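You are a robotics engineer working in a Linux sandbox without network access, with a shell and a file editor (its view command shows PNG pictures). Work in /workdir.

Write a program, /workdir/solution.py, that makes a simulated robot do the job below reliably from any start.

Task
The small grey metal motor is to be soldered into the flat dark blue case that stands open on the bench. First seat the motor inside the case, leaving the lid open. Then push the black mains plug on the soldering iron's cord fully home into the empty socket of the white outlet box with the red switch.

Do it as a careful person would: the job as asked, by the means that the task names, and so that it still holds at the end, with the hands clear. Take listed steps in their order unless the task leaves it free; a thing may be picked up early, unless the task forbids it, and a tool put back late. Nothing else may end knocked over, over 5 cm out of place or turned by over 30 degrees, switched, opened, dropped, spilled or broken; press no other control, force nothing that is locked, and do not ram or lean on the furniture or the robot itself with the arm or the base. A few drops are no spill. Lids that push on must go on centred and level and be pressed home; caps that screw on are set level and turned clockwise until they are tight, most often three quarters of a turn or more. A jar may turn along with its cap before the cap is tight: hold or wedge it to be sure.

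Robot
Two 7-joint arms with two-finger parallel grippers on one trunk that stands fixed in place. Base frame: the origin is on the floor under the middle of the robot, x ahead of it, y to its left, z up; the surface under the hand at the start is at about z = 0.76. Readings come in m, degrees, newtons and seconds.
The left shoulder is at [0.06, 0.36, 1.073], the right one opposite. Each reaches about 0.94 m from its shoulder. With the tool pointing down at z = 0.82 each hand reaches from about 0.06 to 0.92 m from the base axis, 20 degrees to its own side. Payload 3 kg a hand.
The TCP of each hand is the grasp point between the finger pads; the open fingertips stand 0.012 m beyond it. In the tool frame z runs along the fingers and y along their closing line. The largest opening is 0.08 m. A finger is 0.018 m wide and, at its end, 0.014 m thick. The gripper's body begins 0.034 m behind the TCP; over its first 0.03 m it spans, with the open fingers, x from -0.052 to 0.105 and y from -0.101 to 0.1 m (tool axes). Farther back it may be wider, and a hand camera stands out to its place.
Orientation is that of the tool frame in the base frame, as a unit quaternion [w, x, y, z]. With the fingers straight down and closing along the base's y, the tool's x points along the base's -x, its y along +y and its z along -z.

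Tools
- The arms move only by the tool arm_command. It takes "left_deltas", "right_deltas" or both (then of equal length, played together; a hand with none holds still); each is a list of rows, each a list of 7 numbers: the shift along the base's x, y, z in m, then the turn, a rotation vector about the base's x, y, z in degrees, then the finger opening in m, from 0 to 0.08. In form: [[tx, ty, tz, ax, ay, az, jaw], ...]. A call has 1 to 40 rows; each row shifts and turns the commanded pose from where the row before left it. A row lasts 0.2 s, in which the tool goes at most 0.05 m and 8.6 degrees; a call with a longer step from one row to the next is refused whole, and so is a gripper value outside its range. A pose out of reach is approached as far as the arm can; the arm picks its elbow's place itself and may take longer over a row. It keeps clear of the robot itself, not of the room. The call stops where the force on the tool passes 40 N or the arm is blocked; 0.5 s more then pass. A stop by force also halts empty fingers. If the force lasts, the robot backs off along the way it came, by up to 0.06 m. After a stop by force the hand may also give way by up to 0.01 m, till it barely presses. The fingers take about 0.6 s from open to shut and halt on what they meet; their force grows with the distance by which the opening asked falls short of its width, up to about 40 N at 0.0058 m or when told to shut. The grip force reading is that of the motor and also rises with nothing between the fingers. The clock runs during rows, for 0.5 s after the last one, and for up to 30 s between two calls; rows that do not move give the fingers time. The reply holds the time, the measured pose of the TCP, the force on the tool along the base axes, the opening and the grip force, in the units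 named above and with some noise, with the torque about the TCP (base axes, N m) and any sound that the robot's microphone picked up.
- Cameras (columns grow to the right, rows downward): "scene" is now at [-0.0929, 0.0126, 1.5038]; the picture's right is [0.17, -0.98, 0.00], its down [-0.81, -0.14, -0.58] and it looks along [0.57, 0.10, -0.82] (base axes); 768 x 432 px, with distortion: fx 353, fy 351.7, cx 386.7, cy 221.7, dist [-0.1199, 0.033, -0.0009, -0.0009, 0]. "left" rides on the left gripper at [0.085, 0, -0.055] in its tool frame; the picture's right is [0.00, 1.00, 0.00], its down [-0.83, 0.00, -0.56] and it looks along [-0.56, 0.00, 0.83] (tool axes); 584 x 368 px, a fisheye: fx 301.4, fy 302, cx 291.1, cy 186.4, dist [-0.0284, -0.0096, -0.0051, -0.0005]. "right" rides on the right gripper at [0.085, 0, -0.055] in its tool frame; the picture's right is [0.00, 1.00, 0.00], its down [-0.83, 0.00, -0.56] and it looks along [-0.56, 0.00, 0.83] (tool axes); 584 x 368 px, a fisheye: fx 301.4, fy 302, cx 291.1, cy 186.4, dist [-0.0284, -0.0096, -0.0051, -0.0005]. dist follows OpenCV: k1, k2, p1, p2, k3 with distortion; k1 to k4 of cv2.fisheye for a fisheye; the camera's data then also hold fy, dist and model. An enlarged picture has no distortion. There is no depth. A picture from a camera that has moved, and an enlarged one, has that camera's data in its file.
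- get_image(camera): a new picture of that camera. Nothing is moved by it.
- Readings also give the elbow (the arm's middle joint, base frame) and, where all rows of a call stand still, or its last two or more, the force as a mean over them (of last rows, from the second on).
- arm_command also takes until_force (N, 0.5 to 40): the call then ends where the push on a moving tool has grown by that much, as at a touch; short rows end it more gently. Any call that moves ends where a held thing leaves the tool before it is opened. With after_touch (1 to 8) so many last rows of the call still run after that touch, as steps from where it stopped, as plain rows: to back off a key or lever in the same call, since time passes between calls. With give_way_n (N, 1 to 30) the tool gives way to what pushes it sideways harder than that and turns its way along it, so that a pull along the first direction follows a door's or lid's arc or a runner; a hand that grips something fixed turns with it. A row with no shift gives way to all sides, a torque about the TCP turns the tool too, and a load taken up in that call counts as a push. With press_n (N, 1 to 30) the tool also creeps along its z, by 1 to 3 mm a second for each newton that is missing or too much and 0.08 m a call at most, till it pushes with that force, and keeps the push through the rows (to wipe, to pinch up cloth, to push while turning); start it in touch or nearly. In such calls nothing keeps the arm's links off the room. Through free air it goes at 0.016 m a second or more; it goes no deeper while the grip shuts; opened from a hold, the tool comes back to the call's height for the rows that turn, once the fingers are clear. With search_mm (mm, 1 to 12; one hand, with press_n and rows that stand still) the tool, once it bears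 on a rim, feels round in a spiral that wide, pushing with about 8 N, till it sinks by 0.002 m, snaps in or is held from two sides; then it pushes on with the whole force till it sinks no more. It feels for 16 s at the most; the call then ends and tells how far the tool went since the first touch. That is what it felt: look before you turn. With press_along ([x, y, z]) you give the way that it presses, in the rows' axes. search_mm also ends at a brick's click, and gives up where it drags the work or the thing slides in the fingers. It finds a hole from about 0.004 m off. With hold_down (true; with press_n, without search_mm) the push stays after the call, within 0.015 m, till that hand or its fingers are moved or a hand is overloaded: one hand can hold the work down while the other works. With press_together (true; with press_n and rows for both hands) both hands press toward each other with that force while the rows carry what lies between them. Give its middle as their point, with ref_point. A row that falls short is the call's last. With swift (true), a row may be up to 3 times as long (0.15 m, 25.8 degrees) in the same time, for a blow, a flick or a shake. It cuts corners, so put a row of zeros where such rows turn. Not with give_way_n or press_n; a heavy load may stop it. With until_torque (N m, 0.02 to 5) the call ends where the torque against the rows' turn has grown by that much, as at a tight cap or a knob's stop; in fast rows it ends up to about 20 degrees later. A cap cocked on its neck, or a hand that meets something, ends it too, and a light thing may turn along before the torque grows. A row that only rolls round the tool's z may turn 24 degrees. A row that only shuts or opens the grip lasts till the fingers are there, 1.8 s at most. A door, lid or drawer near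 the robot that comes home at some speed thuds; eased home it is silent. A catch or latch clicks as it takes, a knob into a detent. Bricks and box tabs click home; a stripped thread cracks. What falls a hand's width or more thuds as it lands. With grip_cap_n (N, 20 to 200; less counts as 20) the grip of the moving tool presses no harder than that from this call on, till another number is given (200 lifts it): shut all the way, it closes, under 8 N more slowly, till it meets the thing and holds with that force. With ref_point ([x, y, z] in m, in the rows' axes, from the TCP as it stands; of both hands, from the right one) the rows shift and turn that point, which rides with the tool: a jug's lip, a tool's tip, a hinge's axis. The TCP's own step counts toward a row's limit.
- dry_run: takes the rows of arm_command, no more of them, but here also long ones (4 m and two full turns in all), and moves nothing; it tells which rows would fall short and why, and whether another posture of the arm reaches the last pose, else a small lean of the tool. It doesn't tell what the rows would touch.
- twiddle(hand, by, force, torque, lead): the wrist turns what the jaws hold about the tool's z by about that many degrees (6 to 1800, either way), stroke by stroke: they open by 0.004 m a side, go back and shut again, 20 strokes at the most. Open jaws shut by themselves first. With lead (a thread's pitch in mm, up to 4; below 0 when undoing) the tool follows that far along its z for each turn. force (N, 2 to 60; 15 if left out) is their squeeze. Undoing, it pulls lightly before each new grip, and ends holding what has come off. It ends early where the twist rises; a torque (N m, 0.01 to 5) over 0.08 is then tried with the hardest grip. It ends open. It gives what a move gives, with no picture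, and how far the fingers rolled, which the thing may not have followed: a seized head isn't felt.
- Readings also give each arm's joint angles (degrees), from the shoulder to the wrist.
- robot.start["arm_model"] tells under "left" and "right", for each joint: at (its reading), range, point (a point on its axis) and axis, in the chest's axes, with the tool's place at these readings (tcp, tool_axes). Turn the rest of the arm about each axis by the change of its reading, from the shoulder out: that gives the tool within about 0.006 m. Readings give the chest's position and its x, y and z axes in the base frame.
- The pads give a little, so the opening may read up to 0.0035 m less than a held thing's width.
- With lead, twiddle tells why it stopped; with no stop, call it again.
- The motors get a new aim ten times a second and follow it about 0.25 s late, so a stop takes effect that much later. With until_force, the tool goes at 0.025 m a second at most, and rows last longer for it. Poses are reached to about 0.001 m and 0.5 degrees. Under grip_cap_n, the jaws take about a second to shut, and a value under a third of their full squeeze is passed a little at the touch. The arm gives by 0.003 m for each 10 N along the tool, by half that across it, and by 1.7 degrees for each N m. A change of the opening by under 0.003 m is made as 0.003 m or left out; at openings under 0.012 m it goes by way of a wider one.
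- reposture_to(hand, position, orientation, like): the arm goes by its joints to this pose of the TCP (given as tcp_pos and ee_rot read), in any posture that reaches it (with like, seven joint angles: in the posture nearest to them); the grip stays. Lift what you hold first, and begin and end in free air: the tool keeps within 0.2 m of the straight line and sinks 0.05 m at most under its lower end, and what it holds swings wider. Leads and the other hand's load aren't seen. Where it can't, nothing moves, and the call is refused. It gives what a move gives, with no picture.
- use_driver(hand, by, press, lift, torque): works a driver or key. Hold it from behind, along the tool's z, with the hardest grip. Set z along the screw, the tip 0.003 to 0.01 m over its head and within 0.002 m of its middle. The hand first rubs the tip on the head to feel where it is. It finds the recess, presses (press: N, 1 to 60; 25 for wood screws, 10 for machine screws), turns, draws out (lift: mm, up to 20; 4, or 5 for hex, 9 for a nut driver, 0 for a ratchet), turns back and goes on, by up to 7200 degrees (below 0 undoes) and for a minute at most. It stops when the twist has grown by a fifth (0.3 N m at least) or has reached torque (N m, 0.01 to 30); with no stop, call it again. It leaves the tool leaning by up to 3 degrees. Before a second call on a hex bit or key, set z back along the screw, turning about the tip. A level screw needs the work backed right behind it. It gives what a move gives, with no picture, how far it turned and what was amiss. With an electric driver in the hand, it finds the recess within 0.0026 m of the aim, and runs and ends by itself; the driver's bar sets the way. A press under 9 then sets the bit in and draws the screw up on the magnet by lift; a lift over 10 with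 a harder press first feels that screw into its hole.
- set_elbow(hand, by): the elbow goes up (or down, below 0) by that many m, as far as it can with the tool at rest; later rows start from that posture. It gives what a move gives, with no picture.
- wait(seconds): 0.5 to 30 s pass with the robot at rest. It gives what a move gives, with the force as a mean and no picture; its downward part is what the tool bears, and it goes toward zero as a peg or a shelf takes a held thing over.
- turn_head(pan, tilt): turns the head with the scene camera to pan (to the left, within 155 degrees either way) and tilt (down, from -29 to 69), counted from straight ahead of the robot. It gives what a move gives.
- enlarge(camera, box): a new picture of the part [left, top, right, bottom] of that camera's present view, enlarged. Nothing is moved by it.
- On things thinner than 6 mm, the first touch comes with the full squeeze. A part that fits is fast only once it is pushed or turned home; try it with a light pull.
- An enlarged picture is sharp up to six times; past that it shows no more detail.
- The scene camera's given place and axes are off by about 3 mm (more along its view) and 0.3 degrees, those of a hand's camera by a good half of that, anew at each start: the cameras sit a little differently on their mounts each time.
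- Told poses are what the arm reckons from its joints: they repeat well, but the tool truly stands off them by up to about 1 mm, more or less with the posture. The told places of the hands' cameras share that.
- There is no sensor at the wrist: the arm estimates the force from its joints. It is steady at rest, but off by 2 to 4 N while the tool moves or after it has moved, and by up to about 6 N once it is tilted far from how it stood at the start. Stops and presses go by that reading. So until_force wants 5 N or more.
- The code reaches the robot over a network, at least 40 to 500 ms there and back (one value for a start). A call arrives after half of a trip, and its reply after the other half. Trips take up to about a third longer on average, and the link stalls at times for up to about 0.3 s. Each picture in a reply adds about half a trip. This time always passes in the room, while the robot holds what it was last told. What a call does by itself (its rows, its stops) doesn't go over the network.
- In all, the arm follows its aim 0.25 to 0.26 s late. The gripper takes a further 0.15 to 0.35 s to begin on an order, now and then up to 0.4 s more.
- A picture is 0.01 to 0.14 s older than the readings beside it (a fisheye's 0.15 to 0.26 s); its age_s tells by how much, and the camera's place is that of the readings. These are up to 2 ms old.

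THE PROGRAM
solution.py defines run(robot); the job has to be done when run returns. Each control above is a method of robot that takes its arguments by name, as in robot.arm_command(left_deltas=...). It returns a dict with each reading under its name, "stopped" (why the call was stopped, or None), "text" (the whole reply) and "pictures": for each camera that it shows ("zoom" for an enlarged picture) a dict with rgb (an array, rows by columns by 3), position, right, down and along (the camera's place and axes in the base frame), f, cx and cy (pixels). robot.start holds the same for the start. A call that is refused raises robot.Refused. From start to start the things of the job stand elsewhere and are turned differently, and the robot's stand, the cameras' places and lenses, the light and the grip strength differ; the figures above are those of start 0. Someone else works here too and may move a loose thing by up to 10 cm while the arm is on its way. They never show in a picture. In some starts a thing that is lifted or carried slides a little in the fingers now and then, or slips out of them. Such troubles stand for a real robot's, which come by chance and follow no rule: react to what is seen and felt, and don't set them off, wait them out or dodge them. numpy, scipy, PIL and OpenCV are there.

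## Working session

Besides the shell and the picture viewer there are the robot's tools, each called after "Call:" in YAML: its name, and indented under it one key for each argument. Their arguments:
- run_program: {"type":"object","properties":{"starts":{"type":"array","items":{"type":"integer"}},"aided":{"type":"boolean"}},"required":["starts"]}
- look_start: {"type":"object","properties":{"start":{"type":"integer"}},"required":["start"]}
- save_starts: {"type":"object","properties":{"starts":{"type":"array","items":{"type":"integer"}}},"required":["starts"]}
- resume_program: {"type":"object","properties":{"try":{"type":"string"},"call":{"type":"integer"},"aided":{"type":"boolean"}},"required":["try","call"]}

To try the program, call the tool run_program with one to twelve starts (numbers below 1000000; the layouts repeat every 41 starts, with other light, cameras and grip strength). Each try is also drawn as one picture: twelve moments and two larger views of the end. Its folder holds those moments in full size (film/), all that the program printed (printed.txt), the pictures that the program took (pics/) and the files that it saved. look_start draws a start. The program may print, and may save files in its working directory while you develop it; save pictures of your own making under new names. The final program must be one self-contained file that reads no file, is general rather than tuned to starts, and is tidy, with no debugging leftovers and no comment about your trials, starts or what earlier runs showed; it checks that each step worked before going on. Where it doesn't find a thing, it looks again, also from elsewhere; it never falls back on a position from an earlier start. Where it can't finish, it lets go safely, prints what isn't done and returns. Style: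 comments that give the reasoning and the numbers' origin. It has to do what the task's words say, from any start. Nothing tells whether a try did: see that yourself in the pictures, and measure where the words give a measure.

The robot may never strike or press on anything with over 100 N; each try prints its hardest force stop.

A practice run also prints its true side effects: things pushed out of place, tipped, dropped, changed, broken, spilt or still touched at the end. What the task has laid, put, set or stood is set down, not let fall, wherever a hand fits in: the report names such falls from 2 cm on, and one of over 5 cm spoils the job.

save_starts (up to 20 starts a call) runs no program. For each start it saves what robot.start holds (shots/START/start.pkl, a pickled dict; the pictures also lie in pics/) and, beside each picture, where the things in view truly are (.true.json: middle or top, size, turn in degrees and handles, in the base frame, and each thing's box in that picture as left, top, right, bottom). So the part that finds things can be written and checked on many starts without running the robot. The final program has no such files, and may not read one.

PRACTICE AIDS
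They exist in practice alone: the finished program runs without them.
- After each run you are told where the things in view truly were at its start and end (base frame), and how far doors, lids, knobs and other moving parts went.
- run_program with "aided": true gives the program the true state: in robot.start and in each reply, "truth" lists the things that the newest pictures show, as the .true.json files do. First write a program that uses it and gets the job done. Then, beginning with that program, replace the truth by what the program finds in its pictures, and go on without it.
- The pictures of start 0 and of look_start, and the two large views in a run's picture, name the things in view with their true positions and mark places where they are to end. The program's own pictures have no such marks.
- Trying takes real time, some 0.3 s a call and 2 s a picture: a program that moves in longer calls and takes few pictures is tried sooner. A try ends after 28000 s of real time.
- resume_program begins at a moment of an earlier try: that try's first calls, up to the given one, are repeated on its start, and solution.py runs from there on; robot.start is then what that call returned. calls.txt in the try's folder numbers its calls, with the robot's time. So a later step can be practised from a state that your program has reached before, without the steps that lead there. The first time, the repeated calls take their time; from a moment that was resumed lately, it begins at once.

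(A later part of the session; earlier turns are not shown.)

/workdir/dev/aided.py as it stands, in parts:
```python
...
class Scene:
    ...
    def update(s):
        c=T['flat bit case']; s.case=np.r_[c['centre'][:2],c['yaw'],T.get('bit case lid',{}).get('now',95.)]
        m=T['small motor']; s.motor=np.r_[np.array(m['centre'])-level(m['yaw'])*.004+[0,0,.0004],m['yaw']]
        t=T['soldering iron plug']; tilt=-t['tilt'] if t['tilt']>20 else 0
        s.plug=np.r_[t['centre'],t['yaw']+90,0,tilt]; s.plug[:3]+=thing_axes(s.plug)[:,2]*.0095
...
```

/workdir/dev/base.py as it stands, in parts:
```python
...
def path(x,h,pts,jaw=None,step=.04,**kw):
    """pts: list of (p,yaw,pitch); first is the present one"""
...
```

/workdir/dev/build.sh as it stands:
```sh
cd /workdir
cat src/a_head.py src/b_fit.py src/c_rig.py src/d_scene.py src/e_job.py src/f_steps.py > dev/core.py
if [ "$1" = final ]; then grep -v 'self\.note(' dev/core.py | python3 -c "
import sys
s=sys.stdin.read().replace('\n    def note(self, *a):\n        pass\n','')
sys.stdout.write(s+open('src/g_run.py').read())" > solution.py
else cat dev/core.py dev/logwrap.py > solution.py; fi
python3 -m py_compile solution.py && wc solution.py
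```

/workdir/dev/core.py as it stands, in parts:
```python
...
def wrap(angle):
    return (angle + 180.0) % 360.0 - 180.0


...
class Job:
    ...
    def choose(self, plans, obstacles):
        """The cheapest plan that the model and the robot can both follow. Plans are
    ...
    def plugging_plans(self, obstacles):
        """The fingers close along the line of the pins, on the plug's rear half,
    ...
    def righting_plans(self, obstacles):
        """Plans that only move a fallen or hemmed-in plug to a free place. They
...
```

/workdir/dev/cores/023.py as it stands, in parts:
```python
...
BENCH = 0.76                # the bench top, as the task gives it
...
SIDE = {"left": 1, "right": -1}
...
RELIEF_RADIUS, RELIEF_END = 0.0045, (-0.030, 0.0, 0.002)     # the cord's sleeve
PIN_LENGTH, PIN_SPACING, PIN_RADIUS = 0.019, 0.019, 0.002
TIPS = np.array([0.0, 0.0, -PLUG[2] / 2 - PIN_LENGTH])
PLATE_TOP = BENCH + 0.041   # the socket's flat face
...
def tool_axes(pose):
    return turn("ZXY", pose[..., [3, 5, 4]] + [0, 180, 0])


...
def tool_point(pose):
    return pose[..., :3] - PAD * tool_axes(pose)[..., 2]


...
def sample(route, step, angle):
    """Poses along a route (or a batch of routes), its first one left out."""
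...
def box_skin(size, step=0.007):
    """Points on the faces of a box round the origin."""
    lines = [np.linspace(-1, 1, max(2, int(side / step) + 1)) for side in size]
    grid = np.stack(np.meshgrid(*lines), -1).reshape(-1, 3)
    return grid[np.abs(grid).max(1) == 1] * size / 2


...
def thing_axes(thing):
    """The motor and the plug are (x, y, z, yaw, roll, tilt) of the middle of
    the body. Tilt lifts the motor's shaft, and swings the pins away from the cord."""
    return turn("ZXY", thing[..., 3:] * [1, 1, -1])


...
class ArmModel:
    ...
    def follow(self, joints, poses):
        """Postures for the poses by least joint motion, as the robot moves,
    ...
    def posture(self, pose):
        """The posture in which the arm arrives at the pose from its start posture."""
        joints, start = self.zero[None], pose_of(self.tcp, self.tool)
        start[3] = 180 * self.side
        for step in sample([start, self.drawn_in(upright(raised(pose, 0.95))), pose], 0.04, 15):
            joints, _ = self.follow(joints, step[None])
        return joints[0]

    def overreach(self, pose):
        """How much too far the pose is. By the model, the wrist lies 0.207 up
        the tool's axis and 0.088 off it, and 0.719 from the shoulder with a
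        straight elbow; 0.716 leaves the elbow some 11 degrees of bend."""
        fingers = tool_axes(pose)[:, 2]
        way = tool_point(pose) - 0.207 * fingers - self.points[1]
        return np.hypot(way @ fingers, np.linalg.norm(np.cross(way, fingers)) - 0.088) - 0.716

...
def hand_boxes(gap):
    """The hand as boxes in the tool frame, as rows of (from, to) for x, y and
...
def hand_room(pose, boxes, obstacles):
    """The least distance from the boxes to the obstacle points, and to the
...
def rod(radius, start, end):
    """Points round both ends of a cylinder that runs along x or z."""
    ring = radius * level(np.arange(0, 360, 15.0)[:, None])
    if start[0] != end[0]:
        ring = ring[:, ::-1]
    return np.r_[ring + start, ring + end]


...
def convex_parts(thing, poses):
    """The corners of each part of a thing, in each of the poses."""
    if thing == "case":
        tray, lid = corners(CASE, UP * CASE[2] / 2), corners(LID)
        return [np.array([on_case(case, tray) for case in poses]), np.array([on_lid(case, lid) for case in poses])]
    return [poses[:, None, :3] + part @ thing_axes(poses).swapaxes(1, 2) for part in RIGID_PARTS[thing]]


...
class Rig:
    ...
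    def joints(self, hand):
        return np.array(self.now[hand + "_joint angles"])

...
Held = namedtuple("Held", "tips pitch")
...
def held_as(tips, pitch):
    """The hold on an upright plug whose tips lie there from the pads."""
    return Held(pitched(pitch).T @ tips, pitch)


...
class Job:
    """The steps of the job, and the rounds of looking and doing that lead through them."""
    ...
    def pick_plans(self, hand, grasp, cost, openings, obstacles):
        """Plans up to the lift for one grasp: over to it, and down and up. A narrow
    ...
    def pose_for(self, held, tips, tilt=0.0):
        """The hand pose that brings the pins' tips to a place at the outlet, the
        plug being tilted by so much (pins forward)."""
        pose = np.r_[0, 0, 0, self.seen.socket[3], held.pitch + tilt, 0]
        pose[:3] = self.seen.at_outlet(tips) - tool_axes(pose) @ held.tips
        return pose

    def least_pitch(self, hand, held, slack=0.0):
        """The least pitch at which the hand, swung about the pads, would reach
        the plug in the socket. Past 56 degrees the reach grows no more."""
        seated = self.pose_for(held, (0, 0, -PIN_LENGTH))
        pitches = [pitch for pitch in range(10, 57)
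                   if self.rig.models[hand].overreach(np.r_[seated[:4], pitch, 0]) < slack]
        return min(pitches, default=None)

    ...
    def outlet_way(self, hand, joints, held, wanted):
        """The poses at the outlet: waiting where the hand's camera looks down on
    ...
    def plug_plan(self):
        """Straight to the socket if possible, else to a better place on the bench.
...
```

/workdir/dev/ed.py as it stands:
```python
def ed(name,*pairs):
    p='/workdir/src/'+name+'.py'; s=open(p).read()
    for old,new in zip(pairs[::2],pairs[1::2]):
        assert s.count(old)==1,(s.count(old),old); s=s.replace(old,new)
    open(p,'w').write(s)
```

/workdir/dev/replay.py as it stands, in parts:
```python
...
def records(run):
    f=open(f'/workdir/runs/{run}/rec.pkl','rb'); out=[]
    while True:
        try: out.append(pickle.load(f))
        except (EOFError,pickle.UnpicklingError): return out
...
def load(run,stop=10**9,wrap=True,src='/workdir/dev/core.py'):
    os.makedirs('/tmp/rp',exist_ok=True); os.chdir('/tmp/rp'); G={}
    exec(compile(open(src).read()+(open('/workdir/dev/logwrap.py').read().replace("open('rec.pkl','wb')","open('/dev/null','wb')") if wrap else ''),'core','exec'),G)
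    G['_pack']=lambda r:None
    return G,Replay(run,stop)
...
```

```bash
cd /workdir && sed -n '66,82p' runs/023_start64/log.txt | cut -c1-260; echo; sed -n '459,474p' runs/023_start64/log.txt | cut -c1-260; echo; sed -n '236,243p;276,283p;392,399p' runs/023_start64/log.txt | cut -c1-260; grep -E 'held_plug|choose' runs/022_start23/log.txt | cut -c1-200
```

```text
# choose left 0.79 0.05 [24. 52.] [ 0. 53.] aside None 1.2s
113 131.9 l [0.6606 0.1385 0.8858] [24.  51.8  0. ] [-3.2  0.3  2.9] 0.0501 M ([0.809, 0.051, 0.775], -87.0, 39) P ([0.672, 0.144, 0.781], -66.0, 1) C ([0.799, 0.051, 0.768], 66.0) 95.0 
114 133.5 l [0.6613 0.1376 0.826 ] [23.5 52.1  0.5] [-3.5  0.1  4.2] 0.0501 M ([0.809, 0.051, 0.775], -87.0, 39) P ([0.672, 0.144, 0.781], -66.0, 1) C ([0.799, 0.051, 0.768], 66.0) 95.0 
#  check plug match 0.97 seen 0.152 shift 1.2 known-err [0.5, -0.9, 1.1] yaw -0.2 tilt 0,-1/1
#  check case match 0.64 seen 0.510 shift 4.5 known-err [1.5, -1.2] yaw -0.0 lid 95.3/95.0
116 135.7 l [0.6605 0.1376 0.7953] [23.4 52.2 -0.2] [-2.5 -0.5  4. ] 0.0501 M ([0.809, 0.051, 0.775], -87.0, 39) P ([0.672, 0.144, 0.781], -66.0, 1) C ([0.799, 0.051, 0.768], 66.0) 95.0 
117 137.7 l [0.6606 0.1377 0.7954] [23.8 52.2 -0.1] [-2.8 -1.2  4.3] 0.0333 M ([0.809, 0.051, 0.775], -87.0, 39) P ([0.672, 0.144, 0.782], -66.0, 1) C ([0.799, 0.051, 0.768], 66.0) 95.0 
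118 139.5 l [0.6605 0.1378 0.8858] [23.8 51.7  0.1] [-2.8 -0.4  3.6] 0.0333 M ([0.809, 0.051, 0.775], -87.0, 39) P ([0.672, 0.144, 0.872], -66.0, 2) C ([0.799, 0.051, 0.768], 66.0) 95.0 
119 144.9 l [0.8707 0.1177 0.8902] [ 0.2 53.1 -0.2] [-3.   0.   2.3] 0.0333 M ([0.809, 0.051, 0.775], -87.0, 39) P ([0.884, 0.119, 0.876], -90.0, 1) C ([0.799, 0.051, 0.768], 66.0) 95.0 
#  check case match 0.92 seen 0.078 shift 4.9 known-err [1.5, -1.2] yaw -0.0 lid 95.3/95.0
122 150.6 r [ 0.9015 -0.1634  0.9892] [-55.3   0.   29.9] [ 0.   2.6 -0.2] 0.0801 M ([0.809, 0.051, 0.775], -87.0, 39) P ([0.883, 0.119, 0.876], -90.0, 1) C ([0.799, 0.051, 0.768], 66.0) 95.0 
123 152.5 l [0.8706 0.1175 0.8458] [-0.4 53.  -0.3] [-2.5  0.8  2.3] 0.0333 M ([0.809, 0.051, 0.775], -87.0, 39) P ([0.883, 0.119, 0.832], -90.0, 1) C ([0.799, 0.051, 0.768], 66.0) 95.0 
# plug_at_hand [0.1, -2.4, 4.5] yaw -0.0 tilt 1,-0/1 match 0.83 seen 0.648 0.5s
# held_plug tips [-17.1, 0.1, 28.4] pitch 53.5 socket [-0.4, -3.0, 5.5] yaw -0.2 0.5s
# plug_in [] SETBACK the plug can't be brought to an angle that reaches the socket
130 155.3 l [0.8707 0.1177 0.8458] [-0.4 53.  -0.2] [-2.5  0.8  2.3] 0.0333 M ([0.809, 0.051, 0.775], -87.0, 39) P ([0.883, 0.119, 0.832], -90.0, 1) C ([0.799, 0.051, 0.768], 66.0) 95.0 
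# choose left -4.26 0.0 False [-0. 53.] aside None 0.2s

# choose left 0.83 0.05 [-76.  -2.] [-0. 45.] aside None 0.9s
728 863.5 l [ 0.3418 -0.2304  0.8849] [-75.6  -1.8  -2.2] [-1.9 -1.2  1.7] 0.0498 M ([0.809, 0.051, 0.775], -87.0, 39) P ([0.341, -0.226, 0.775], -167.0, 50) C ([0.799, 0.051, 0.768], 66.0) 95.0 
729 865.1 l [ 0.3423 -0.2292  0.8249] [-75.6  -1.8  -2.2] [-0.3 -0.4  1.4] 0.0498 M ([0.809, 0.051, 0.775], -87.0, 39) P ([0.341, -0.226, 0.775], -167.0, 50) C ([0.799, 0.051, 0.768], 66.0) 95.0 
#  check plug match 0.93 seen 0.150 shift 3.2 known-err [-0.9, -3.8, 1.1] yaw 1.5 tilt -2,-47/50
#  check case match 0.00 seen 0.000 shift 0.0 known-err [2.1, -1.1] yaw 0.2 lid 95.1/95.0
731 867.4 l [ 0.3415 -0.2309  0.7954] [-75.4  -1.8  -2.2] [ 0.8 -1.2  2. ] 0.0498 M ([0.809, 0.051, 0.775], -87.0, 39) P ([0.341, -0.226, 0.775], -167.0, 50) C ([0.799, 0.051, 0.768], 66.0) 95.0 
732 869.1 l [ 0.3414 -0.231   0.7951] [-75.4  -1.8  -2.2] [ 0.7 -1.2  1.9] 0.0336 M ([0.809, 0.051, 0.775], -87.0, 39) P ([0.341, -0.226, 0.775], -167.0, 50) C ([0.799, 0.051, 0.768], 66.0) 95.0 
733 870.9 l [ 0.3419 -0.2306  0.885 ] [-75.4  -1.8  -2.2] [-1.9 -2.   0. ] 0.0336 M ([0.809, 0.051, 0.775], -87.0, 39) P ([0.342, -0.225, 0.865], -167.0, 50) C ([0.799, 0.051, 0.768], 66.0) 95.0 
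734 880.3 l [0.8665 0.1165 0.8898] [-0.3 44.9  0.2] [-2.6 -0.3  3.5] 0.0336 M ([0.809, 0.051, 0.775], -87.0, 39) P ([0.878, 0.119, 0.872], -90.0, 5) C ([0.799, 0.051, 0.768], 66.0) 95.0 
#  check case match 0.92 seen 0.162 shift 4.8 known-err [2.1, -1.1] yaw 0.2 lid 95.1/95.0
737 885.9 r [ 0.9015 -0.1651  0.9892] [-54.6   0.1  29.6] [-0.7  4.2 -0.5] 0.0801 M ([0.809, 0.051, 0.775], -87.0, 39) P ([0.879, 0.119, 0.872], -90.0, 5) C ([0.799, 0.051, 0.768], 66.0) 95.0 
738 888.5 l [0.8669 0.1144 0.8517] [-0.3 44.9  0.2] [-2.   0.4  1.8] 0.0336 M ([0.809, 0.051, 0.775], -87.0, 39) P ([0.879, 0.117, 0.834], -90.0, 5) C ([0.799, 0.051, 0.768], 66.0) 95.0 
# plug_at_hand [-0.3, -3.2, 4.1] yaw 0.0 tilt 3,-4/5 match 0.71 seen 0.406 0.6s
# held_plug tips [-17.3, -0.4, 32.1] pitch 48.7 socket [0.0, -3.0, 4.7] yaw -0.2 0.6s
# plug_in [] SETBACK the plug can't be brought to an angle that reaches the socket
745 891.4 l [0.8669 0.1145 0.8516] [-0.3 44.8  0.2] [-2.   0.3  1.8] 0.0336 M ([0.809, 0.051, 0.775], -87.0, 39) P ([0.879, 0.117, 0.834], -90.0, 5) C ([0.799, 0.051, 0.768], 66.0) 95.0 

# choose left 0.43 0.056 [258. -10.] [258. -10.] aside (np.float64(-1.0679192819191599), 55) 0.7s
365 451.4 l [ 0.5128 -0.1588  0.8709] [258.   -9.6  -0. ] [-0.5  0.   4.2] 0.056 M ([0.809, 0.051, 0.775], -87.0, 39) P ([0.516, -0.147, 0.777], -166.0, 90) C ([0.799, 0.051, 0.768], 66.0) 95.0 
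366 453.0 l [ 0.512  -0.1583  0.8108] [ 2.58e+02 -1.01e+01 -1.00e-01] [-0.7 -1.6  2.3] 0.056 M ([0.809, 0.051, 0.775], -87.0, 39) P ([0.516, -0.147, 0.777], -166.0, 90) C ([0.799, 0.051, 0.768], 66.0) 95.0 
#  check plug match 0.65 seen 0.142 shift 4.5 known-err [-1.6, -2.4, -0.5] yaw -26.0 tilt 1,-90/90
#  check case match 0.90 seen 0.084 shift 7.6 known-err [1.4, -1.2] yaw -0.0 lid 95.4/95.0
368 455.2 l [ 0.5128 -0.1586  0.7818] [ 2.582e+02 -1.010e+01 -2.000e-01] [-1.5 -1.5  5. ] 0.056 M ([0.809, 0.051, 0.775], -87.0, 39) P ([0.514, -0.145, 0.783], -9.0, 90) C ([0.799, 0.051, 0.768], 66.0) 95.0 
369 457.0 l [ 0.5127 -0.1587  0.7822] [257.9 -10.   -0.3] [-0.4 -3.7  5.3] 0.0459 M ([0.809, 0.051, 0.775], -87.0, 39) P ([0.516, -0.144, 0.783], -9.0, 90) C ([0.799, 0.051, 0.768], 66.0) 95.0 
# plug_in [] SETBACK the fingers didn't close on the plug as they should
# choose left 0.40 0.056 [-97. -20.] [-97. -20.] aside (np.float64(-1.4109422031579868), 55) 0.7s
434 530.1 l [ 0.5209 -0.1557  0.8708] [-96.4 -20.1   0. ] [-2.1 -2.   3.2] 0.056 M ([0.809, 0.051, 0.775], -87.0, 39) P ([0.523, -0.144, 0.777], -97.0, 90) C ([0.799, 0.051, 0.768], 66.0) 95.0 
435 531.8 l [ 0.5208 -0.1558  0.8107] [-96.5 -20.1   0. ] [-1.2 -1.2  2.5] 0.056 M ([0.809, 0.051, 0.775], -87.0, 39) P ([0.523, -0.144, 0.777], -97.0, 90) C ([0.799, 0.051, 0.768], 66.0) 95.0 
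#  check plug match 0.64 seen 0.150 shift 2.5 known-err [-1.2, -2.7, -0.5] yaw -89.5 tilt 1,-86/90
#  check case match 0.93 seen 0.156 shift 5.2 known-err [1.0, -0.9] yaw -0.0 lid 95.4/95.0
437 533.8 l [ 0.5204 -0.1565  0.7822] [-96.5 -20.   -0.1] [-2.9 -1.2  4.9] 0.056 M ([0.809, 0.051, 0.775], -87.0, 39) P ([0.519, -0.14, 0.783], 1.0, 90) C ([0.799, 0.051, 0.768], 66.0) 95.0 
438 535.5 l [ 0.5202 -0.1567  0.7825] [-96.3 -20.   -0. ] [-2.  -1.9  6. ] 0.0462 M ([0.809, 0.051, 0.775], -87.0, 39) P ([0.521, -0.139, 0.783], 0.0, 90) C ([0.799, 0.051, 0.768], 66.0) 95.0 
# plug_in [] SETBACK the fingers didn't close on the plug as they should
# choose right 0.28 0.056 [-81. -20.] [-81. -20.] aside (np.float64(-2.246821803754017), 55) 0.6s
629 739.6 r [ 0.5335 -0.1394  0.8705] [-80.9 -20.   -0.1] [-0.4  2.   1.4] 0.0557 M ([0.809, 0.051, 0.775], -87.0, 39) P ([0.531, -0.129, 0.777], -80.0, 90) C ([0.799, 0.051, 0.768], 66.0) 95.0 
630 741.2 r [ 0.5335 -0.14    0.8124] [-81.  -19.9  -0.2] [-0.7  0.8  0.2] 0.0557 M ([0.809, 0.051, 0.775], -87.0, 39) P ([0.531, -0.129, 0.777], -80.0, 90) C ([0.799, 0.051, 0.768], 66.0) 95.0 
#  check plug match 0.67 seen 0.146 shift 2.0 known-err [1.1, -1.1, 0.0] yaw -91.1 tilt 2,-88/90
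#  check case match 0.85 seen 0.168 shift 12.5 known-err [1.2, -0.7] yaw -0.0 lid 95.4/95.0
632 743.8 r [ 0.5338 -0.1386  0.782 ] [-81.3 -20.3  -0.1] [-1.4  2.   3.7] 0.056 M ([0.809, 0.051, 0.775], -87.0, 39) P ([0.527, -0.125, 0.783], 17.0, 90) C ([0.799, 0.051, 0.768], 66.0) 95.0 
633 745.5 r [ 0.5339 -0.1389  0.7823] [-81.1 -20.1   0.1] [-1.2  0.1  4. ] 0.0468 M ([0.809, 0.051, 0.775], -87.0, 39) P ([0.53, -0.124, 0.783], 17.0, 90) C ([0.799, 0.051, 0.768], 66.0) 95.0 
# plug_in [] SETBACK the fingers didn't close on the plug as they should
# choose left 2.66 0.03 [153. -10.] [ 91. -20.] aside None 0.8s
# choose left 2.61 0.03 [152. -10.] [ 91. -20.] aside None 0.6s
# choose left 0.72 0.05 [24. 43.] [-0. 44.] aside None 1.5s
# choose left 0.60 0.05 [24. 43.] [-0. 44.] aside None 1.4s
# held_plug tips [-16.0, -1.1, 35.3] pitch 44.6 socket [0.9, -0.2, -2.3] yaw -0.1 0.6s
```

```bash
cd /workdir && python3 - <<'EOF'
import sys,glob,os,pickle,re
sys.path.insert(0,'dev')
from replay import *
seen={}
for d in sorted(glob.glob('runs/0[12]*_start*')):
    if not os.path.exists(d+'/rec.pkl'): continue
    f=open(d+'/rec.pkl','rb'); st=pickle.load(f)[2]
    log=open(d+'/log.txt').read()
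    s=[t['centre'] for t in st.get('truth',[]) if t['name']=='socket']
    hp=re.findall(r'held_plug tips (\[.*?\]) pitch ([-\d.]+) socket (\[.*?\])',log)
    sv=re.findall(r'survey missing None socket (\[.*?\])',log)
    print(os.path.basename(d),s and s[0][:2],np.round(st['chest position'],4).tolist(),sv[:1],hp[-1:] )
EOF
```

```text
018_start1 [0.885, 0.04] [-0.0001, 0.0, 1.0731] ['[-3.3, -1.0, 0.0]'] [('[-18.8, -1.7, 30.0]', '34.7', '[0.1, 1.7, -1.5]')]
019_start0 [0.885, 0.04] [0.0001, 0.0001, 1.0729] ['[-2.3, -1.0, 0.0]'] [('[-9.7, -0.7, 32.8]', '31.4', '[-2.3, -1.0, 0.0]')]
019_start2 [0.885, 0.04] [-0.0, 0.0, 1.073] ['[-1.8, 1.3, 0.0]'] [('[-10.7, -1.6, 36.4]', '29.3', '[0.5, 1.2, -3.3]')]
019_start3 [0.885, 0.04] [0.0002, 0.0, 1.073] ['[1.0, 0.4, 0.0]'] [('[-10.1, -0.6, 33.3]', '31.4', '[-0.2, 0.3, 1.0]')]
019_start4 [0.885, 0.04] [0.0001, 0.0001, 1.073] ['[-3.5, -1.5, 0.0]'] [('[-27.5, -1.5, 22.9]', '50.0', '[-0.6, 1.4, -1.1]')]
019_start5 [0.885, 0.04] [-0.0002, 0.0002, 1.0732] ['[2.2, 0.2, 0.0]'] [('[-16.0, 0.3, 35.0]', '34.5', '[-1.3, -0.5, -2.5]')]
019_start6 [0.885, -0.01] [0.0, -0.0002, 1.0731] ['[-1.1, 1.7, 0.0]'] [('[-22.9, -0.4, 28.5]', '41.8', '[0.9, 0.8, -1.3]')]
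019_start7 [0.885, 0.04] [0.0001, -0.0001, 1.073] ['[-0.4, -2.7, 0.0]'] [('[-21.0, -2.1, 24.9]', '37.8', '[1.2, 2.0, 3.7]')]
019_start9 [0.885, 0.04] [-0.0001, -0.0, 1.0729] ['[0.2, -3.5, 0.0]'] []
020_start10 [0.885, 0.04] [0.0001, -0.0001, 1.073] ['[-1.3, -1.4, 0.0]'] [('[-20.9, -3.2, 32.8]', '38.1', '[0.4, 0.7, 0.9]')]
020_start11 [0.885, 0.04] [0.0001, -0.0002, 1.0731] ['[-3.0, 0.2, 0.0]'] [('[-9.0, -5.2, 33.9]', '29.6', '[0.7, 3.6, -0.5]')]
020_start12 [0.885, 0.04] [0.0, 0.0001, 1.073] ['[0.1, -0.6, 0.0]'] [('[-6.6, -1.3, 30.4]', '29.5', '[0.4, 0.5, 4.0]')]
020_start13 [0.885, 0.04] [-0.0001, -0.0001, 1.073] ['[-1.5, -0.9, 0.0]'] [('[-7.1, -0.2, 32.6]', '28.9', '[2.0, -0.9, 1.3]')]
020_start14 [0.885, -0.16] [-0.0001, 0.0, 1.073] ['[0.9, -2.2, 0.0]'] []
020_start15 [0.885, -0.06] [0.0001, 0.0, 1.0731] ['[-1.5, -2.9, 0.0]'] [('[-15.1, 2.0, 32.0]', '29.7', '[-0.2, -1.8, -1.9]')]
020_start8 [0.885, 0.09] [0.0, 0.0001, 1.0729] ['[-0.1, -1.1, 0.0]'] [('[-6.7, -3.2, 30.8]', '24.5', '[1.0, 3.3, 4.4]')]
020_start9 [0.885, 0.04] [-0.0001, -0.0, 1.0729] ['[0.4, -3.9, 0.0]'] [('[-12.1, -1.3, 32.1]', '33.4', '[0.1, -0.2, 1.1]')]
021_start0 [0.885, 0.04] [0.0001, 0.0001, 1.0729] ['[-2.2, -0.9, 0.0]'] [('[-18.6, -1.6, 24.4]', '35.0', '[1.7, 1.1, 0.8]')]
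021_start14 [0.885, -0.16] [-0.0001, 0.0, 1.073] ['[0.6, -2.0, 0.0]'] [('[-14.2, -0.7, 31.9]', '37.3', '[1.4, 1.0, 0.2]')]
021_start15 [0.885, -0.06] [0.0001, 0.0, 1.0731] ['[-1.2, -2.9, 0.0]'] [('[-7.6, 1.7, 35.0]', '27.6', '[-0.4, -1.9, -1.7]')]
021_start16 [0.885, 0.09] [-0.0001, 0.0002, 1.073] ['[0.1, -2.2, 0.0]'] [('[-4.3, -1.4, 32.3]', '23.7', '[-0.5, 0.8, 2.2]')]
021_start17 [0.935, -0.11] [-0.0, 0.0, 1.0729] ['[-1.4, -0.1, 0.0]'] [('[-13.3, 0.7, 34.7]', '39.6', '[0.5, -1.5, 0.0]')]
021_start18 [0.885, 0.04] [-0.0, -0.0, 1.073] ['[0.7, -0.8, 0.0]'] [('[-10.2, -2.3, 32.8]', '30.0', '[-0.7, 1.6, -0.6]')]
022_start19 [0.885, -0.01] [-0.0002, -0.0, 1.073] ['[-2.4, -1.9, 0.0]'] [('[-18.6, -0.8, 31.9]', '44.0', '[1.5, 0.9, -2.3]')]
022_start20 [0.885, 0.04] [0.0, 0.0, 1.073] ['[-0.5, 3.2, 0.0]'] [('[-12.4, -2.0, 33.5]', '29.7', '[0.7, 1.0, 0.1]')]
022_start21 [0.885, 0.04] [0.0001, 0.0, 1.073] ['[0.5, 0.3, 0.0]'] []
022_start22 [0.885, -0.06] [-0.0, -0.0001, 1.0732] ['[-0.6, 0.7, 0.0]'] [('[-10.4, -0.1, 34.7]', '26.8', '[0.1, 1.4, -1.4]')]
022_start23 [0.935, 0.09] [0.0001, -0.0, 1.073] ['[-1.8, 0.5, 0.0]'] [('[-16.0, -1.1, 35.3]', '44.6', '[0.9, -0.2, -2.3]')]
022_start24 [0.935, 0.09] [0.0002, 0.0001, 1.073] ['[4.2, 2.3, 0.0]'] [('[-15.4, -3.4, 33.2]', '43.5', '[-1.5, 3.1, 1.0]')]
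022_start25 [0.885, 0.04] [-0.0001, 0.0001, 1.0727] ['[1.0, 0.4, 0.0]'] [('[-13.8, -2.7, 33.2]', '29.9', '[0.5, 0.1, 2.7]')]
022_start26 [0.885, 0.04] [-0.0, -0.0001, 1.073] ['[-0.2, 0.9, 0.0]'] [('[-8.5, -2.4, 33.5]', '31.3', '[1.5, 1.2, 0.0]')]
022_start27 [0.885, 0.04] [-0.0001, 0.0001, 1.0731] ['[-2.3, -0.7, 0.0]'] []
022_start28 [0.885, -0.06] [-0.0001, -0.0, 1.0729] ['[-0.6, 0.7, 0.0]'] [('[-5.8, -0.5, 32.0]', '28.9', '[3.6, 1.3, 2.4]')]
022_start29 [0.885, 0.04] [0.0001, -0.0001, 1.0729] ['[-5.2, 0.3, 0.0]'] [('[-16.2, -2.2, 29.7]', '33.2', '[0.7, 1.2, 0.1]')]
023_start44 [0.885, 0.04] [-0.0001, -0.0, 1.073] ['[-0.6, -1.2, 0.0]'] [('[-10.7, -2.1, 32.6]', '31.9', '[-1.1, 2.2, 0.4]')]
023_start49 [0.885, 0.09] [-0.0, -0.0001, 1.073] ['[-1.4, -0.2, 0.0]'] [('[-6.7, -2.3, 33.1]', '28.5', '[1.2, 0.4, 0.1]')]
023_start64 [0.935, 0.09] [0.0002, -0.0001, 1.073] ['[3.5, -0.4, 0.0]'] [('[-14.7, 0.4, 31.7]', '46.5', '[0.5, -3.1, 5.5]')]
```

```bash
cd /workdir && for s in 21 27; do tail -4 runs/022_start$s/log.txt | cut -c1-230; ls runs/022_start$s; echo; done; cat > dev/t_reach.py <<'EOF'
import sys; sys.path.insert(0,'/workdir/dev')
from replay import *
G,R=load('023_start64',wrap=False); globals().update({k:v for k,v in G.items() if not k.startswith('__')})
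J=Job(R)
for sock in ((.885,.04),(.885,-.01),(.935,-.11),(.935,.09),(.935,-.06),(.935,.04),(.935,-.01)):
    J.seen.socket=np.r_[sock,PLATE_TOP,0]; hand='left' if sock[1]>0 else 'right'
    for bx in (.008,.013,.016):
        held=held_as(np.array([bx,0,-.004])+TIPS,0); seated=J.pose_for(held,(0,0,-PIN_LENGTH))
        print(sock,bx,[round(1e3*J.rig.models[hand].overreach(np.r_[seated[:4],p,0]),1) for p in (20,30,40,45,50,56,60,65,70)])
EOF
python3 dev/t_reach.py | sed 's/np.float64//g'
```

```text
# choose none 0.0s
# choose none 0.0s
# choose left 1.93 0.04 [279.  45.] [34. 45.] aside None 0.4s
68 99.7 l [0.6571 0.0875 0.9398] [-1.996e+02 -1.000e-01  1.000e-01] [ 0.6 -0.1 -0.2] 0.08 M ([0.676, 0.074, 0.772], 99.0, 134) P ([0.654, 0.091, 0.781], -17.0, 2) C ([0.694, -0.017, 0.768], -146.0) 95.0 
log.txt
pics
printed.txt
rec.pkl
solution.py

49 89.7 l [0.6031 0.2496 1.0502] [90.4  0.1 -0.2] [ 0.4 -0.3 -2.4] 0.08 M ([0.602, 0.112, 0.774], -158.0, 15) P ([0.662, -0.005, 0.781], 121.0, 0) C ([0.61, 0.112, 0.768], -133.0) 95.0 
51 94.1 r [ 0.6023 -0.1713  1.049 ] [-90.2  -0.1   0.1] [1.4 1.6 1. ] 0.08 M ([0.602, 0.112, 0.774], -158.0, 15) P ([0.662, -0.005, 0.781], 121.0, 0) C ([0.61, 0.112, 0.768], -133.0) 95.0 
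# best_fit case at [0.609, 0.111, 227.102] match 0.76 seen 1.872 n3 err [-1.1, -1.1] yaw 0.1 lid 95.4/95.0 2.5s
# best_fit plug at [0.661, -0.006, 0.79] match 0.85 seen 0.502 n3 err [-1.4, -1.0, -0.1] yaw -0.2 tilt -0,-0/0 2.0s
log.txt
pics
printed.txt
rec.pkl
solution.py

(0.885, 0.04) 0.008 [(15.9), (-5.4), (-20.2), (-25.0), (-28.2), (-30.2), (-30.7), (-30.8), (-30.6)]
(0.885, 0.04) 0.013 [(11.3), (-10.0), (-24.6), (-29.5), (-32.7), (-34.7), (-35.2), (-35.3), (-35.1)]
(0.885, 0.04) 0.016 [(8.6), (-12.7), (-27.3), (-32.1), (-35.4), (-37.4), (-37.9), (-37.9), (-37.8)]
(0.885, -0.01) 0.008 [(28.0), (6.8), (-8.0), (-12.9), (-16.4), (-18.7), (-19.5), (-19.8), (-19.8)]
(0.885, -0.01) 0.013 [(23.5), (2.4), (-12.4), (-17.3), (-20.8), (-23.1), (-23.9), (-24.2), (-24.2)]
(0.885, -0.01) 0.016 [(20.8), (-0.3), (-15.0), (-20.0), (-23.4), (-25.7), (-26.5), (-26.8), (-26.9)]
(0.935, -0.11) 0.008 [(38.8), (16.9), (2.0), (-2.7), (-5.6), (-6.8), (-6.6), (-5.7), (-4.7)]
(0.935, -0.11) 0.013 [(34.1), (12.2), (-2.7), (-7.3), (-10.2), (-11.4), (-11.2), (-10.3), (-9.4)]
(0.935, -0.11) 0.016 [(31.2), (9.4), (-5.5), (-10.1), (-13.0), (-14.2), (-14.0), (-13.1), (-12.2)]
(0.935, 0.09) 0.008 [(44.8), (23.0), (8.0), (3.2), (0.2), (-1.3), (-1.3), (-0.6), (0.1)]
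(0.935, 0.09) 0.013 [(40.1), (18.3), (3.4), (-1.4), (-4.4), (-5.9), (-5.9), (-5.2), (-4.5)]
(0.935, 0.09) 0.016 [(37.3), (15.5), (0.6), (-4.1), (-7.1), (-8.6), (-8.6), (-8.0), (-7.3)]
(0.935, -0.06) 0.008 [(54.8), (33.1), (18.0), (13.1), (9.9), (8.0), (7.7), (8.0), (8.4)]
(0.935, -0.06) 0.013 [(50.2), (28.4), (13.4), (8.5), (5.3), (3.5), (3.2), (3.4), (3.9)]
(0.935, -0.06) 0.016 [(47.4), (25.7), (10.7), (5.8), (2.6), (0.7), (0.4), (0.7), (1.1)]
(0.935, 0.04) 0.008 [(61.9), (40.2), (25.1), (20.1), (16.8), (14.7), (14.2), (14.2), (14.5)]
(0.935, 0.04) 0.013 [(57.2), (35.6), (20.5), (15.6), (12.2), (10.1), (9.7), (9.7), (10.0)]
(0.935, 0.04) 0.016 [(54.5), (32.9), (17.8), (12.9), (9.5), (7.4), (7.0), (7.0), (7.3)]
(0.935, -0.01) 0.008 [(73.4), (51.8), (36.6), (31.5), (28.0), (25.6), (24.9), (24.6), (24.7)]
(0.935, -0.01) 0.013 [(68.8), (47.3), (32.2), (27.1), (23.5), (21.1), (20.4), (20.2), (20.2)]
(0.935, -0.01) 0.016 [(66.1), (44.6), (29.5), (24.4), (20.9), (18.5), (17.7), (17.5), (17.5)]
```

```bash
cd /workdir && cat > dev/t_64.py <<'EOF'
import sys; sys.path.insert(0,'/workdir/dev')
from replay import *
R=records('023_start64')
G,RR=load('023_start64',wrap=False); globals().update({k:v for k,v in G.items() if not k.startswith('__')})
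J=Job(RR)
for n,tips,pitch,serr in ((123,[-17.1,.1,28.4],53.5,[-.4,-3,5.5]),(738,[-17.3,-.4,32.1],48.7,[0,-3,4.7])):
    J.rig.now=R[n][2]; J.rig.heading['left']=0
    J.seen.socket=np.r_[np.array([.935,.09,PLATE_TOP])+np.array(serr)/1e3,-.2]; J.seen.case=np.r_[.8005,.05,66,95.3]
    held=Held(np.array(tips)/1e3,pitch)
    least=J.least_pitch('left',held,.0012); print('least',least, J.rig.joints('left'))
    tr=G['try_routes']
    def t2(model,joints,routes,boxes,obs):
        r=tr(model,joints,routes,boxes,obs); print(r[1])
        for route in routes:
            j=joints[None]; out=[]
            for a,b in zip(route,route[1:]):
                for p in sample([a,b],.02,10): j,m=model.follow(j,p[None])
                out.append((round(1e3*model.overreach(b),1),round(1e3*m[0],1),round(j[0,3])))
            print(out)
        return r
    G['try_routes']=t2
    print(J.outlet_way('left',J.rig.joints('left'),held,held.pitch) is not None); G['try_routes']=tr
EOF
python3 dev/t_64.py | sed 's/np.float64//g'; grep -E '^#' runs/022_start21/log.txt | grep -v best_fit | cut -c1-200
```

```text
least 43 [  36.4   65.7  -33.7   75.7  -32.1   -6.7 -111.9]
[-0.00190394 -0.00034733 -0.00076183 -0.00034733]
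[((-63.9), (0.0), 75), ((-63.9), (0.0), 75), ((-63.9), (0.0), 75), ((-56.6), (0.0), 72), ((-10.6), (0.2), 48), ((-7.0), (0.0), 44)]
[((-72.5), (0.0), 77), ((-72.5), (0.0), 77), ((-72.5), (0.0), 77), ((-59.6), (0.0), 73), ((-10.6), (0.2), 47), ((-7.0), (0.0), 44)]
[((-54.4), (0.1), 71), ((-54.4), (0.1), 71), ((-54.4), (0.1), 71), ((-43.8), (0.0), 67), ((-10.6), (0.1), 48), ((-7.0), (0.0), 44)]
[((-63.7), (0.0), 74), ((-63.7), (0.0), 74), ((-63.7), (0.0), 74), ((-24.4), (0.0), 57), ((-10.6), (0.0), 47), ((-7.0), (0.0), 44)]
False
least 43 [-132.8  -69.2  141.6   73.4   51.2    8.3 -185.6]
[-0.01017951 -0.01018352 -0.0101774  -0.01017125]
[((-61.1), (0.1), 71), ((-61.1), (0.1), 71), ((-61.1), (0.1), 71), ((-54.6), (0.0), 68), ((-8.5), (0.3), 44), ((-5.2), (0.0), 41)]
[((-69.9), (0.0), 74), ((-69.9), (0.0), 74), ((-69.9), (0.0), 74), ((-57.9), (0.0), 69), ((-8.5), (0.0), 44), ((-5.2), (0.0), 41)]
[((-51.3), (0.2), 67), ((-51.3), (0.2), 67), ((-51.3), (0.2), 67), ((-41.5), (0.0), 63), ((-8.5), (0.2), 44), ((-5.2), (0.0), 41)]
[((-60.1), (0.0), 71), ((-60.1), (0.0), 71), ((-60.1), (0.0), 71), ((-21.8), (0.1), 53), ((-8.5), (0.1), 44), ((-5.2), (0.0), 41)]
False
# find_socket [16.4, 1.2, 0.0] yaw -0.1 0.2s
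# survey missing None socket [0.5, 0.3, 0.0] yaw 0.0 | M [0.5, 0.0, -1.8] yaw -0.1 tilt 0/38 | P [0.9, 0.8, -0.2] yaw 0.4 tilt -0,-1/1 | clutter 5302 cord 2633 7.4s
# survey ended 7.6s
# choose left 3.65 0.046 [205.  30.] [34. 30.] aside None 0.5s
#  check motor match 0.67 seen 0.110 shift 5.4 known-err [0.5, 0.0, -1.8] yaw -0.1 tilt 0/38
# choose left 3.56 0.046 [205.  30.] [34. 30.] aside None 0.3s
#  check motor match 0.75 seen 0.106 shift 1.7 known-err [-0.2, -0.5, -1.9] yaw 0.2 tilt -1/38
#  check case match 0.60 seen 0.486 shift 2.3 known-err [1.0, -0.0] yaw 0.1 lid 94.7/95.0
# seat_motor [] SETBACK stopped in row 5 (left hand): the held thing left the tool; the commanded pose is now the measured one
# survey missing None socket [0.5, 0.3, 0.0] yaw 0.0 | M [0.4, -0.2, -1.8] yaw 3.9 tilt -4/134 | P [1.0, 0.7, -0.1] yaw 0.5 tilt -1,-1/2 | clutter 5495 cord 2428 5.8s
# survey ended 5.8s
# choose none 0.0s
# choose none 0.0s
# choose none 0.0s
# choose left 1.67 0.04 [-77.  30.] [34. 45.] aside None 0.4s
#  check motor match 0.86 seen 0.078 shift 4.6 known-err [0.4, -0.2, -1.8] yaw 3.9 tilt -4/134
# choose none 0.0s
# choose none 0.0s
# choose none 0.0s
# choose left 1.93 0.04 [279.  45.] [34. 45.] aside None 0.4s
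```

```bash
cd /workdir && python3 - <<'EOF'
import sys; sys.path.insert(0,'/workdir/dev')
from ed import ed
ed('f_steps',
'''    def outlet_way(self, hand, joints, held, wanted):
        """The poses at the outlet: waiting where the hand's camera looks down on
        the holes, swinging the plug to the wanted pitch, and coming in low over
        the plate, whose edge then holds the cord back. They are shifted aside or
        up if the lid is in the way; None if that isn't enough."""''',
'''    def outlet_way(self, hand, joints, held, wanted, least_room=0.0):
        """The poses at the outlet: waiting where the hand's camera looks down on
        the holes, swinging the plug to the wanted pitch, and coming in low over
        the plate, whose edge then holds the cord back. They are shifted aside or
        up if the lid is in the way; None if that doesn't give the least room."""''',
'''if rooms.max() > 0 else None''','''if rooms.max() > least_room else None''',
'''            way = self.outlet_way(hand, rig.joints(hand), held, held.pitch if held.pitch >= least else least + 5)
''','''            wanted = held.pitch if held.pitch >= least else least + 5
            way = self.outlet_way(hand, rig.joints(hand), held, wanted, BRUSHING)
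''',
'''        One that lies on its side is taken by its front and back, above the cord."""
        plug, axes = self.seen.plug, thing_axes(self.seen.plug)
        on_side = abs(axes[2, 1]) > 0.6
''','''        One that lies on its side is taken by its front and back, above the cord.
        A palm that comes down on a cord that stands up would roll the plug over."""
        plug, axes = self.seen.plug, thing_axes(self.seen.plug)
        on_side = abs(axes[2, 1]) > 0.6
        cord = plug[:3] + np.concatenate([rod(RELIEF_RADIUS, (-x, 0, 0), (-x - 0.01, 0, 0)) for x in (0.03, 0.05)]) @ axes.T
''',
'''            for plan in self.pick_plans(hand, grasp, 3 * tilt + 0.01 * abs(pitch), (0.056, 0.046), obstacles):
''','''            cost = 3 * tilt + 0.01 * abs(pitch) + 1.0 * (hand_room(grasp, hand_boxes(0.056)[:6], cord) < 0)
            for plan in self.pick_plans(hand, grasp, cost, (0.056, 0.046), obstacles):
''')
ed('f_steps','''        cord = plug[:3] + np.concatenate([rod(RELIEF_RADIUS, (-x, 0, 0), (-x - 0.01, 0, 0)) for x in (0.03, 0.05)]) @ axes.T
''','''        cord = plug[:3] + (box_skin(np.array([0.03, 0.008, 0.008])) + [-0.045, 0, 0]) @ axes.T
''')
ed('e_job','''HOVER = BENCH''','''BRUSHING = -0.005               # the model of the wrist is about that much too large
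HOVER = BENCH''')
EOF
bash dev/build.sh; cat > dev/t_right.py <<'EOF'
import sys; sys.path.insert(0,'/workdir/dev')
from replay import *
R=records('023_start64')
G,RR=load('023_start64',wrap=False); globals().update({k:v for k,v in G.items() if not k.startswith('__')})
J=Job(RR); J.rig.can_follow=lambda *a:True
J.rig.now=R[360][2]
for h in SIDE:
    pose=np.array([0.36, 0.56 * SIDE[h], 1.08, 115 * SIDE[h], -20, 0]); q=Rot.from_matrix(tool_axes(pose)).as_quat()
    J.rig.now[h+'_tcp_pos']=tool_point(pose); J.rig.now[h+'_ee_rot']=q[[3,0,1,2]]; J.rig.now[h+'_joint angles']=J.rig.models[h].posture(pose); J.rig.heading[h]=pose[3]
J.seen.socket=np.r_[.885,.04,PLATE_TOP,0]; J.seen.case=np.r_[.7,.15,66,95.3]; J.seen.motor=np.r_[.7,.15,.775,0,0,0]
for post in ((0,-90),(0,-50),(90,0),(180,0),(0,30)):
  for yaw in range(0,360,60):
    p=np.r_[.55,-.08,0,yaw,post][None]; p[:,2]=BENCH-np.concatenate(convex_parts('plug',p),1)[...,2].min(1); J.seen.plug=p[0]
    plan=J.plug_plan()
    print(post,yaw,plan and (plan.hand,round(plan.cost,2),plan.grasp[3:5].round(),plan.aside and np.round(plan.aside), plan.legs[-1].route[-1][3:5].round()))
EOF
python3 dev/t_right.py | sed 's/np.float64//g; s/array//g'
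```

```text
 1721 10987 90966 solution.py
(0, -90) 0 ('right', (1.44), ([  0., -34.]), None, ([ 0., 56.]))
(0, -90) 60 ('right', (1.5), ([ 60., -34.]), None, ([ 0., 56.]))
(0, -90) 120 ('right', (1.68), ([-240.,  -34.]), None, ([ 0., 56.]))
(0, -90) 180 ('left', (0.68), ([ 0., 45.]), ([180., -30.]), ([ 0., 45.]))
(0, -90) 240 ('right', (1.56), ([-120.,  -34.]), None, ([ 0., 56.]))
(0, -90) 300 ('right', (1.5), ([-60., -34.]), None, ([ 0., 56.]))
(0, -50) 0 ('left', (0.4), ([  0., -18.]), None, ([ 0., 32.]))
(0, -50) 60 ('left', (0.46), ([ 60., -18.]), None, ([ 0., 32.]))
(0, -50) 120 ('left', (0.52), ([120., -18.]), None, ([ 0., 32.]))
(0, -50) 180 ('left', (0.58), ([180., -18.]), None, ([ 0., 32.]))
(0, -50) 240 ('left', (0.64), ([240., -18.]), None, ([ 0., 32.]))
(0, -50) 300 ('left', (0.46), ([-60., -18.]), None, ([ 0., 32.]))
(90, 0) 0 ('left', (0.42), ([-90., -20.]), ([-90.,  55.]), ([-90., -20.]))
(90, 0) 60 ('left', (0.42), ([-30., -20.]), ([-90.,  55.]), ([-30., -20.]))
(90, 0) 120 ('left', (0.42), ([ 30., -20.]), ([-90.,  55.]), ([ 30., -20.]))
(90, 0) 180 ('left', (0.42), ([ 90., -20.]), ([-90.,  55.]), ([ 90., -20.]))
(90, 0) 240 ('left', (0.42), ([150., -20.]), ([270.,  55.]), ([150., -20.]))
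(90, 0) 300 ('left', (0.42), ([210., -20.]), ([270.,  55.]), ([210., -20.]))
(180, 0) 0 ('left', (4.1), ([180., -20.]), ([ 0., 55.]), ([180., -20.]))
(180, 0) 60 ('left', (4.1), ([240., -20.]), ([ 0., 55.]), ([240., -20.]))
(180, 0) 120 ('left', (4.1), ([-60., -20.]), ([ 0., 55.]), ([-60., -20.]))
(180, 0) 180 ('left', (4.1), ([  0., -20.]), ([ 0., 55.]), ([  0., -20.]))
(180, 0) 240 ('left', (4.1), ([240., -20.]), ([180.,  55.]), ([240., -20.]))
(180, 0) 300 ('left', (4.1), ([120., -20.]), ([ 0., 55.]), ([120., -20.]))
(0, 30) 0 ('left', (0.59), ([ 0., 50.]), None, ([ 0., 32.]))
(0, 30) 60 ('left', (0.65), ([60., 50.]), None, ([ 0., 32.]))
(0, 30) 120 ('left', (0.88), ([120.,  35.]), None, ([ 0., 32.]))
(0, 30) 180 ('left', (0.86), ([180.,  40.]), None, ([ 0., 32.]))
(0, 30) 240 ('left', (0.83), ([240.,  50.]), None, ([ 0., 32.]))
(0, 30) 300 ('left', (0.68), ([-60.,  45.]), None, ([ 0., 32.]))core:1155: UserWarning: Gimbal lock detected. Setting third angle to zero since it is not possible to uniquely determine all angles.
```

```bash
cd /workdir && grep -hE '# choose (left|right) [0-9.]+ 0.0(5|43) .*aside None' runs/0{19,20,21,22,23}_*/log.txt | awk '{print $4}' | sort -n | tail -14 | tr '\n' ' '; python3 - <<'EOF'
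import sys; sys.path.insert(0,'/workdir/dev')
from ed import ed
ed('f_steps',
'''            for plans in (self.plugging_plans, self.righting_plans):
                if plan := self.choose(plans(obstacles), obstacles):
                    return plan
''','''            if plan := self.choose([*self.plugging_plans(obstacles), *self.righting_plans(obstacles)], obstacles):
                return plan
''',
'''        plug, axes = self.seen.plug, thing_axes(self.seen.plug)
        for hand in SIDE:
            body''','''        plug, axes = self.seen.plug, thing_axes(self.seen.plug)
        if abs(axes[2, 1]) > np.sin(np.radians(25)):        # the wide hand can't roll further
            return
        for hand in SIDE:
            body''',
'''if abs(grasp[5]) > 25 or not -40 < grasp[4] < 60''','''if not -40 < grasp[4] < 60''',
'''            cost = 3 * tilt + 0.01 * abs(pitch) + 1.0 * (hand_room''','''            cost = 2.2 + 3 * tilt + 0.01 * abs(pitch) + (hand_room''',
'''        """Straight to the socket if possible, else to a better place on the bench.
        The clutter's shape is known only roughly, so it may be given up."""''',
'''        """Straight to the socket, or, at a far higher cost, to a better place on the
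        bench. The clutter's shape is known only roughly, so it may be given up."""''')
EOF
bash dev/build.sh; cp dev/core.py dev/cores/024.py; python3 dev/t_right.py | sed 's/np.float64//g; s/array//g' | head -8
```

```text
1.11 1.39 1.53 1.61 1.64 2.01 2.02 2.09 2.52 2.61 2.62 2.64 2.74 2.76  1722 10995 91040 solution.pyTraceback (most recent call last):
  File "/workdir/dev/t_right.py", line 14, in <module>
    plan=J.plug_plan()
  File "core", line 1386, in plug_plan
  File "core", line 1165, in choose
  File "core", line 1173, in rehearse
IndexError: list index out of range
```

```bash
cd /workdir && python3 - <<'EOF'
import sys; sys.path.insert(0,'/workdir/dev')
from ed import ed
ed('f_steps',
'''            hand = plans[0].hand
            batch = [plan for plan in plans if plan.hand == hand][:20]
''','''            batch = [plan for plan in plans if (plan.hand, len(plan.legs)) == (plans[0].hand, len(plans[0].legs))][:20]
''',
'''cost = 2.2 + 3 * tilt''','''cost = 3 + 3 * tilt''',
'''            extra += sum(0.5 for failed in self.failed_grasps if np.abs(wrap(failed - grasp)[3:5]).max() < 8)
''','''            extra += 0.5 * sum(np.abs(wrap(failed - grasp)[3:5]).max() < 8 for failed in self.failed_grasps) ** 2
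''')
EOF
bash dev/build.sh; cp dev/core.py dev/cores/024.py; python3 dev/t_right.py | sed 's/np.float64//g; s/array//g' | awk 'NR%3==1';  awk 'length>120{print FILENAME": "FNR": "$0}' src/*.py
```

```text
 1721 10996 91058 solution.py
(0, -90) 0 ('right', (1.44), ([  0., -34.]), None, ([ 0., 56.]))
(0, -90) 180 ('left', (3.68), ([ 0., 45.]), ([180., -30.]), ([ 0., 45.]))
(0, -50) 0 ('left', (0.4), ([  0., -18.]), None, ([ 0., 32.]))
(0, -50) 180 ('left', (0.58), ([180., -18.]), None, ([ 0., 32.]))
(90, 0) 0 ('left', (3.42), ([-90., -20.]), ([-90.,  55.]), ([-90., -20.]))
(90, 0) 180 ('left', (3.42), ([ 90., -20.]), ([-90.,  55.]), ([ 90., -20.]))
(180, 0) 0 ('left', (7.1), ([180., -20.]), ([ 0., 55.]), ([180., -20.]))
(180, 0) 180 ('left', (7.1), ([  0., -20.]), ([ 0., 55.]), ([  0., -20.]))
(0, 30) 0 ('left', (0.59), ([ 0., 50.]), None, ([ 0., 32.]))
(0, 30) 180 ('left', (0.86), ([180.,  40.]), None, ([ 0., 32.]))
```

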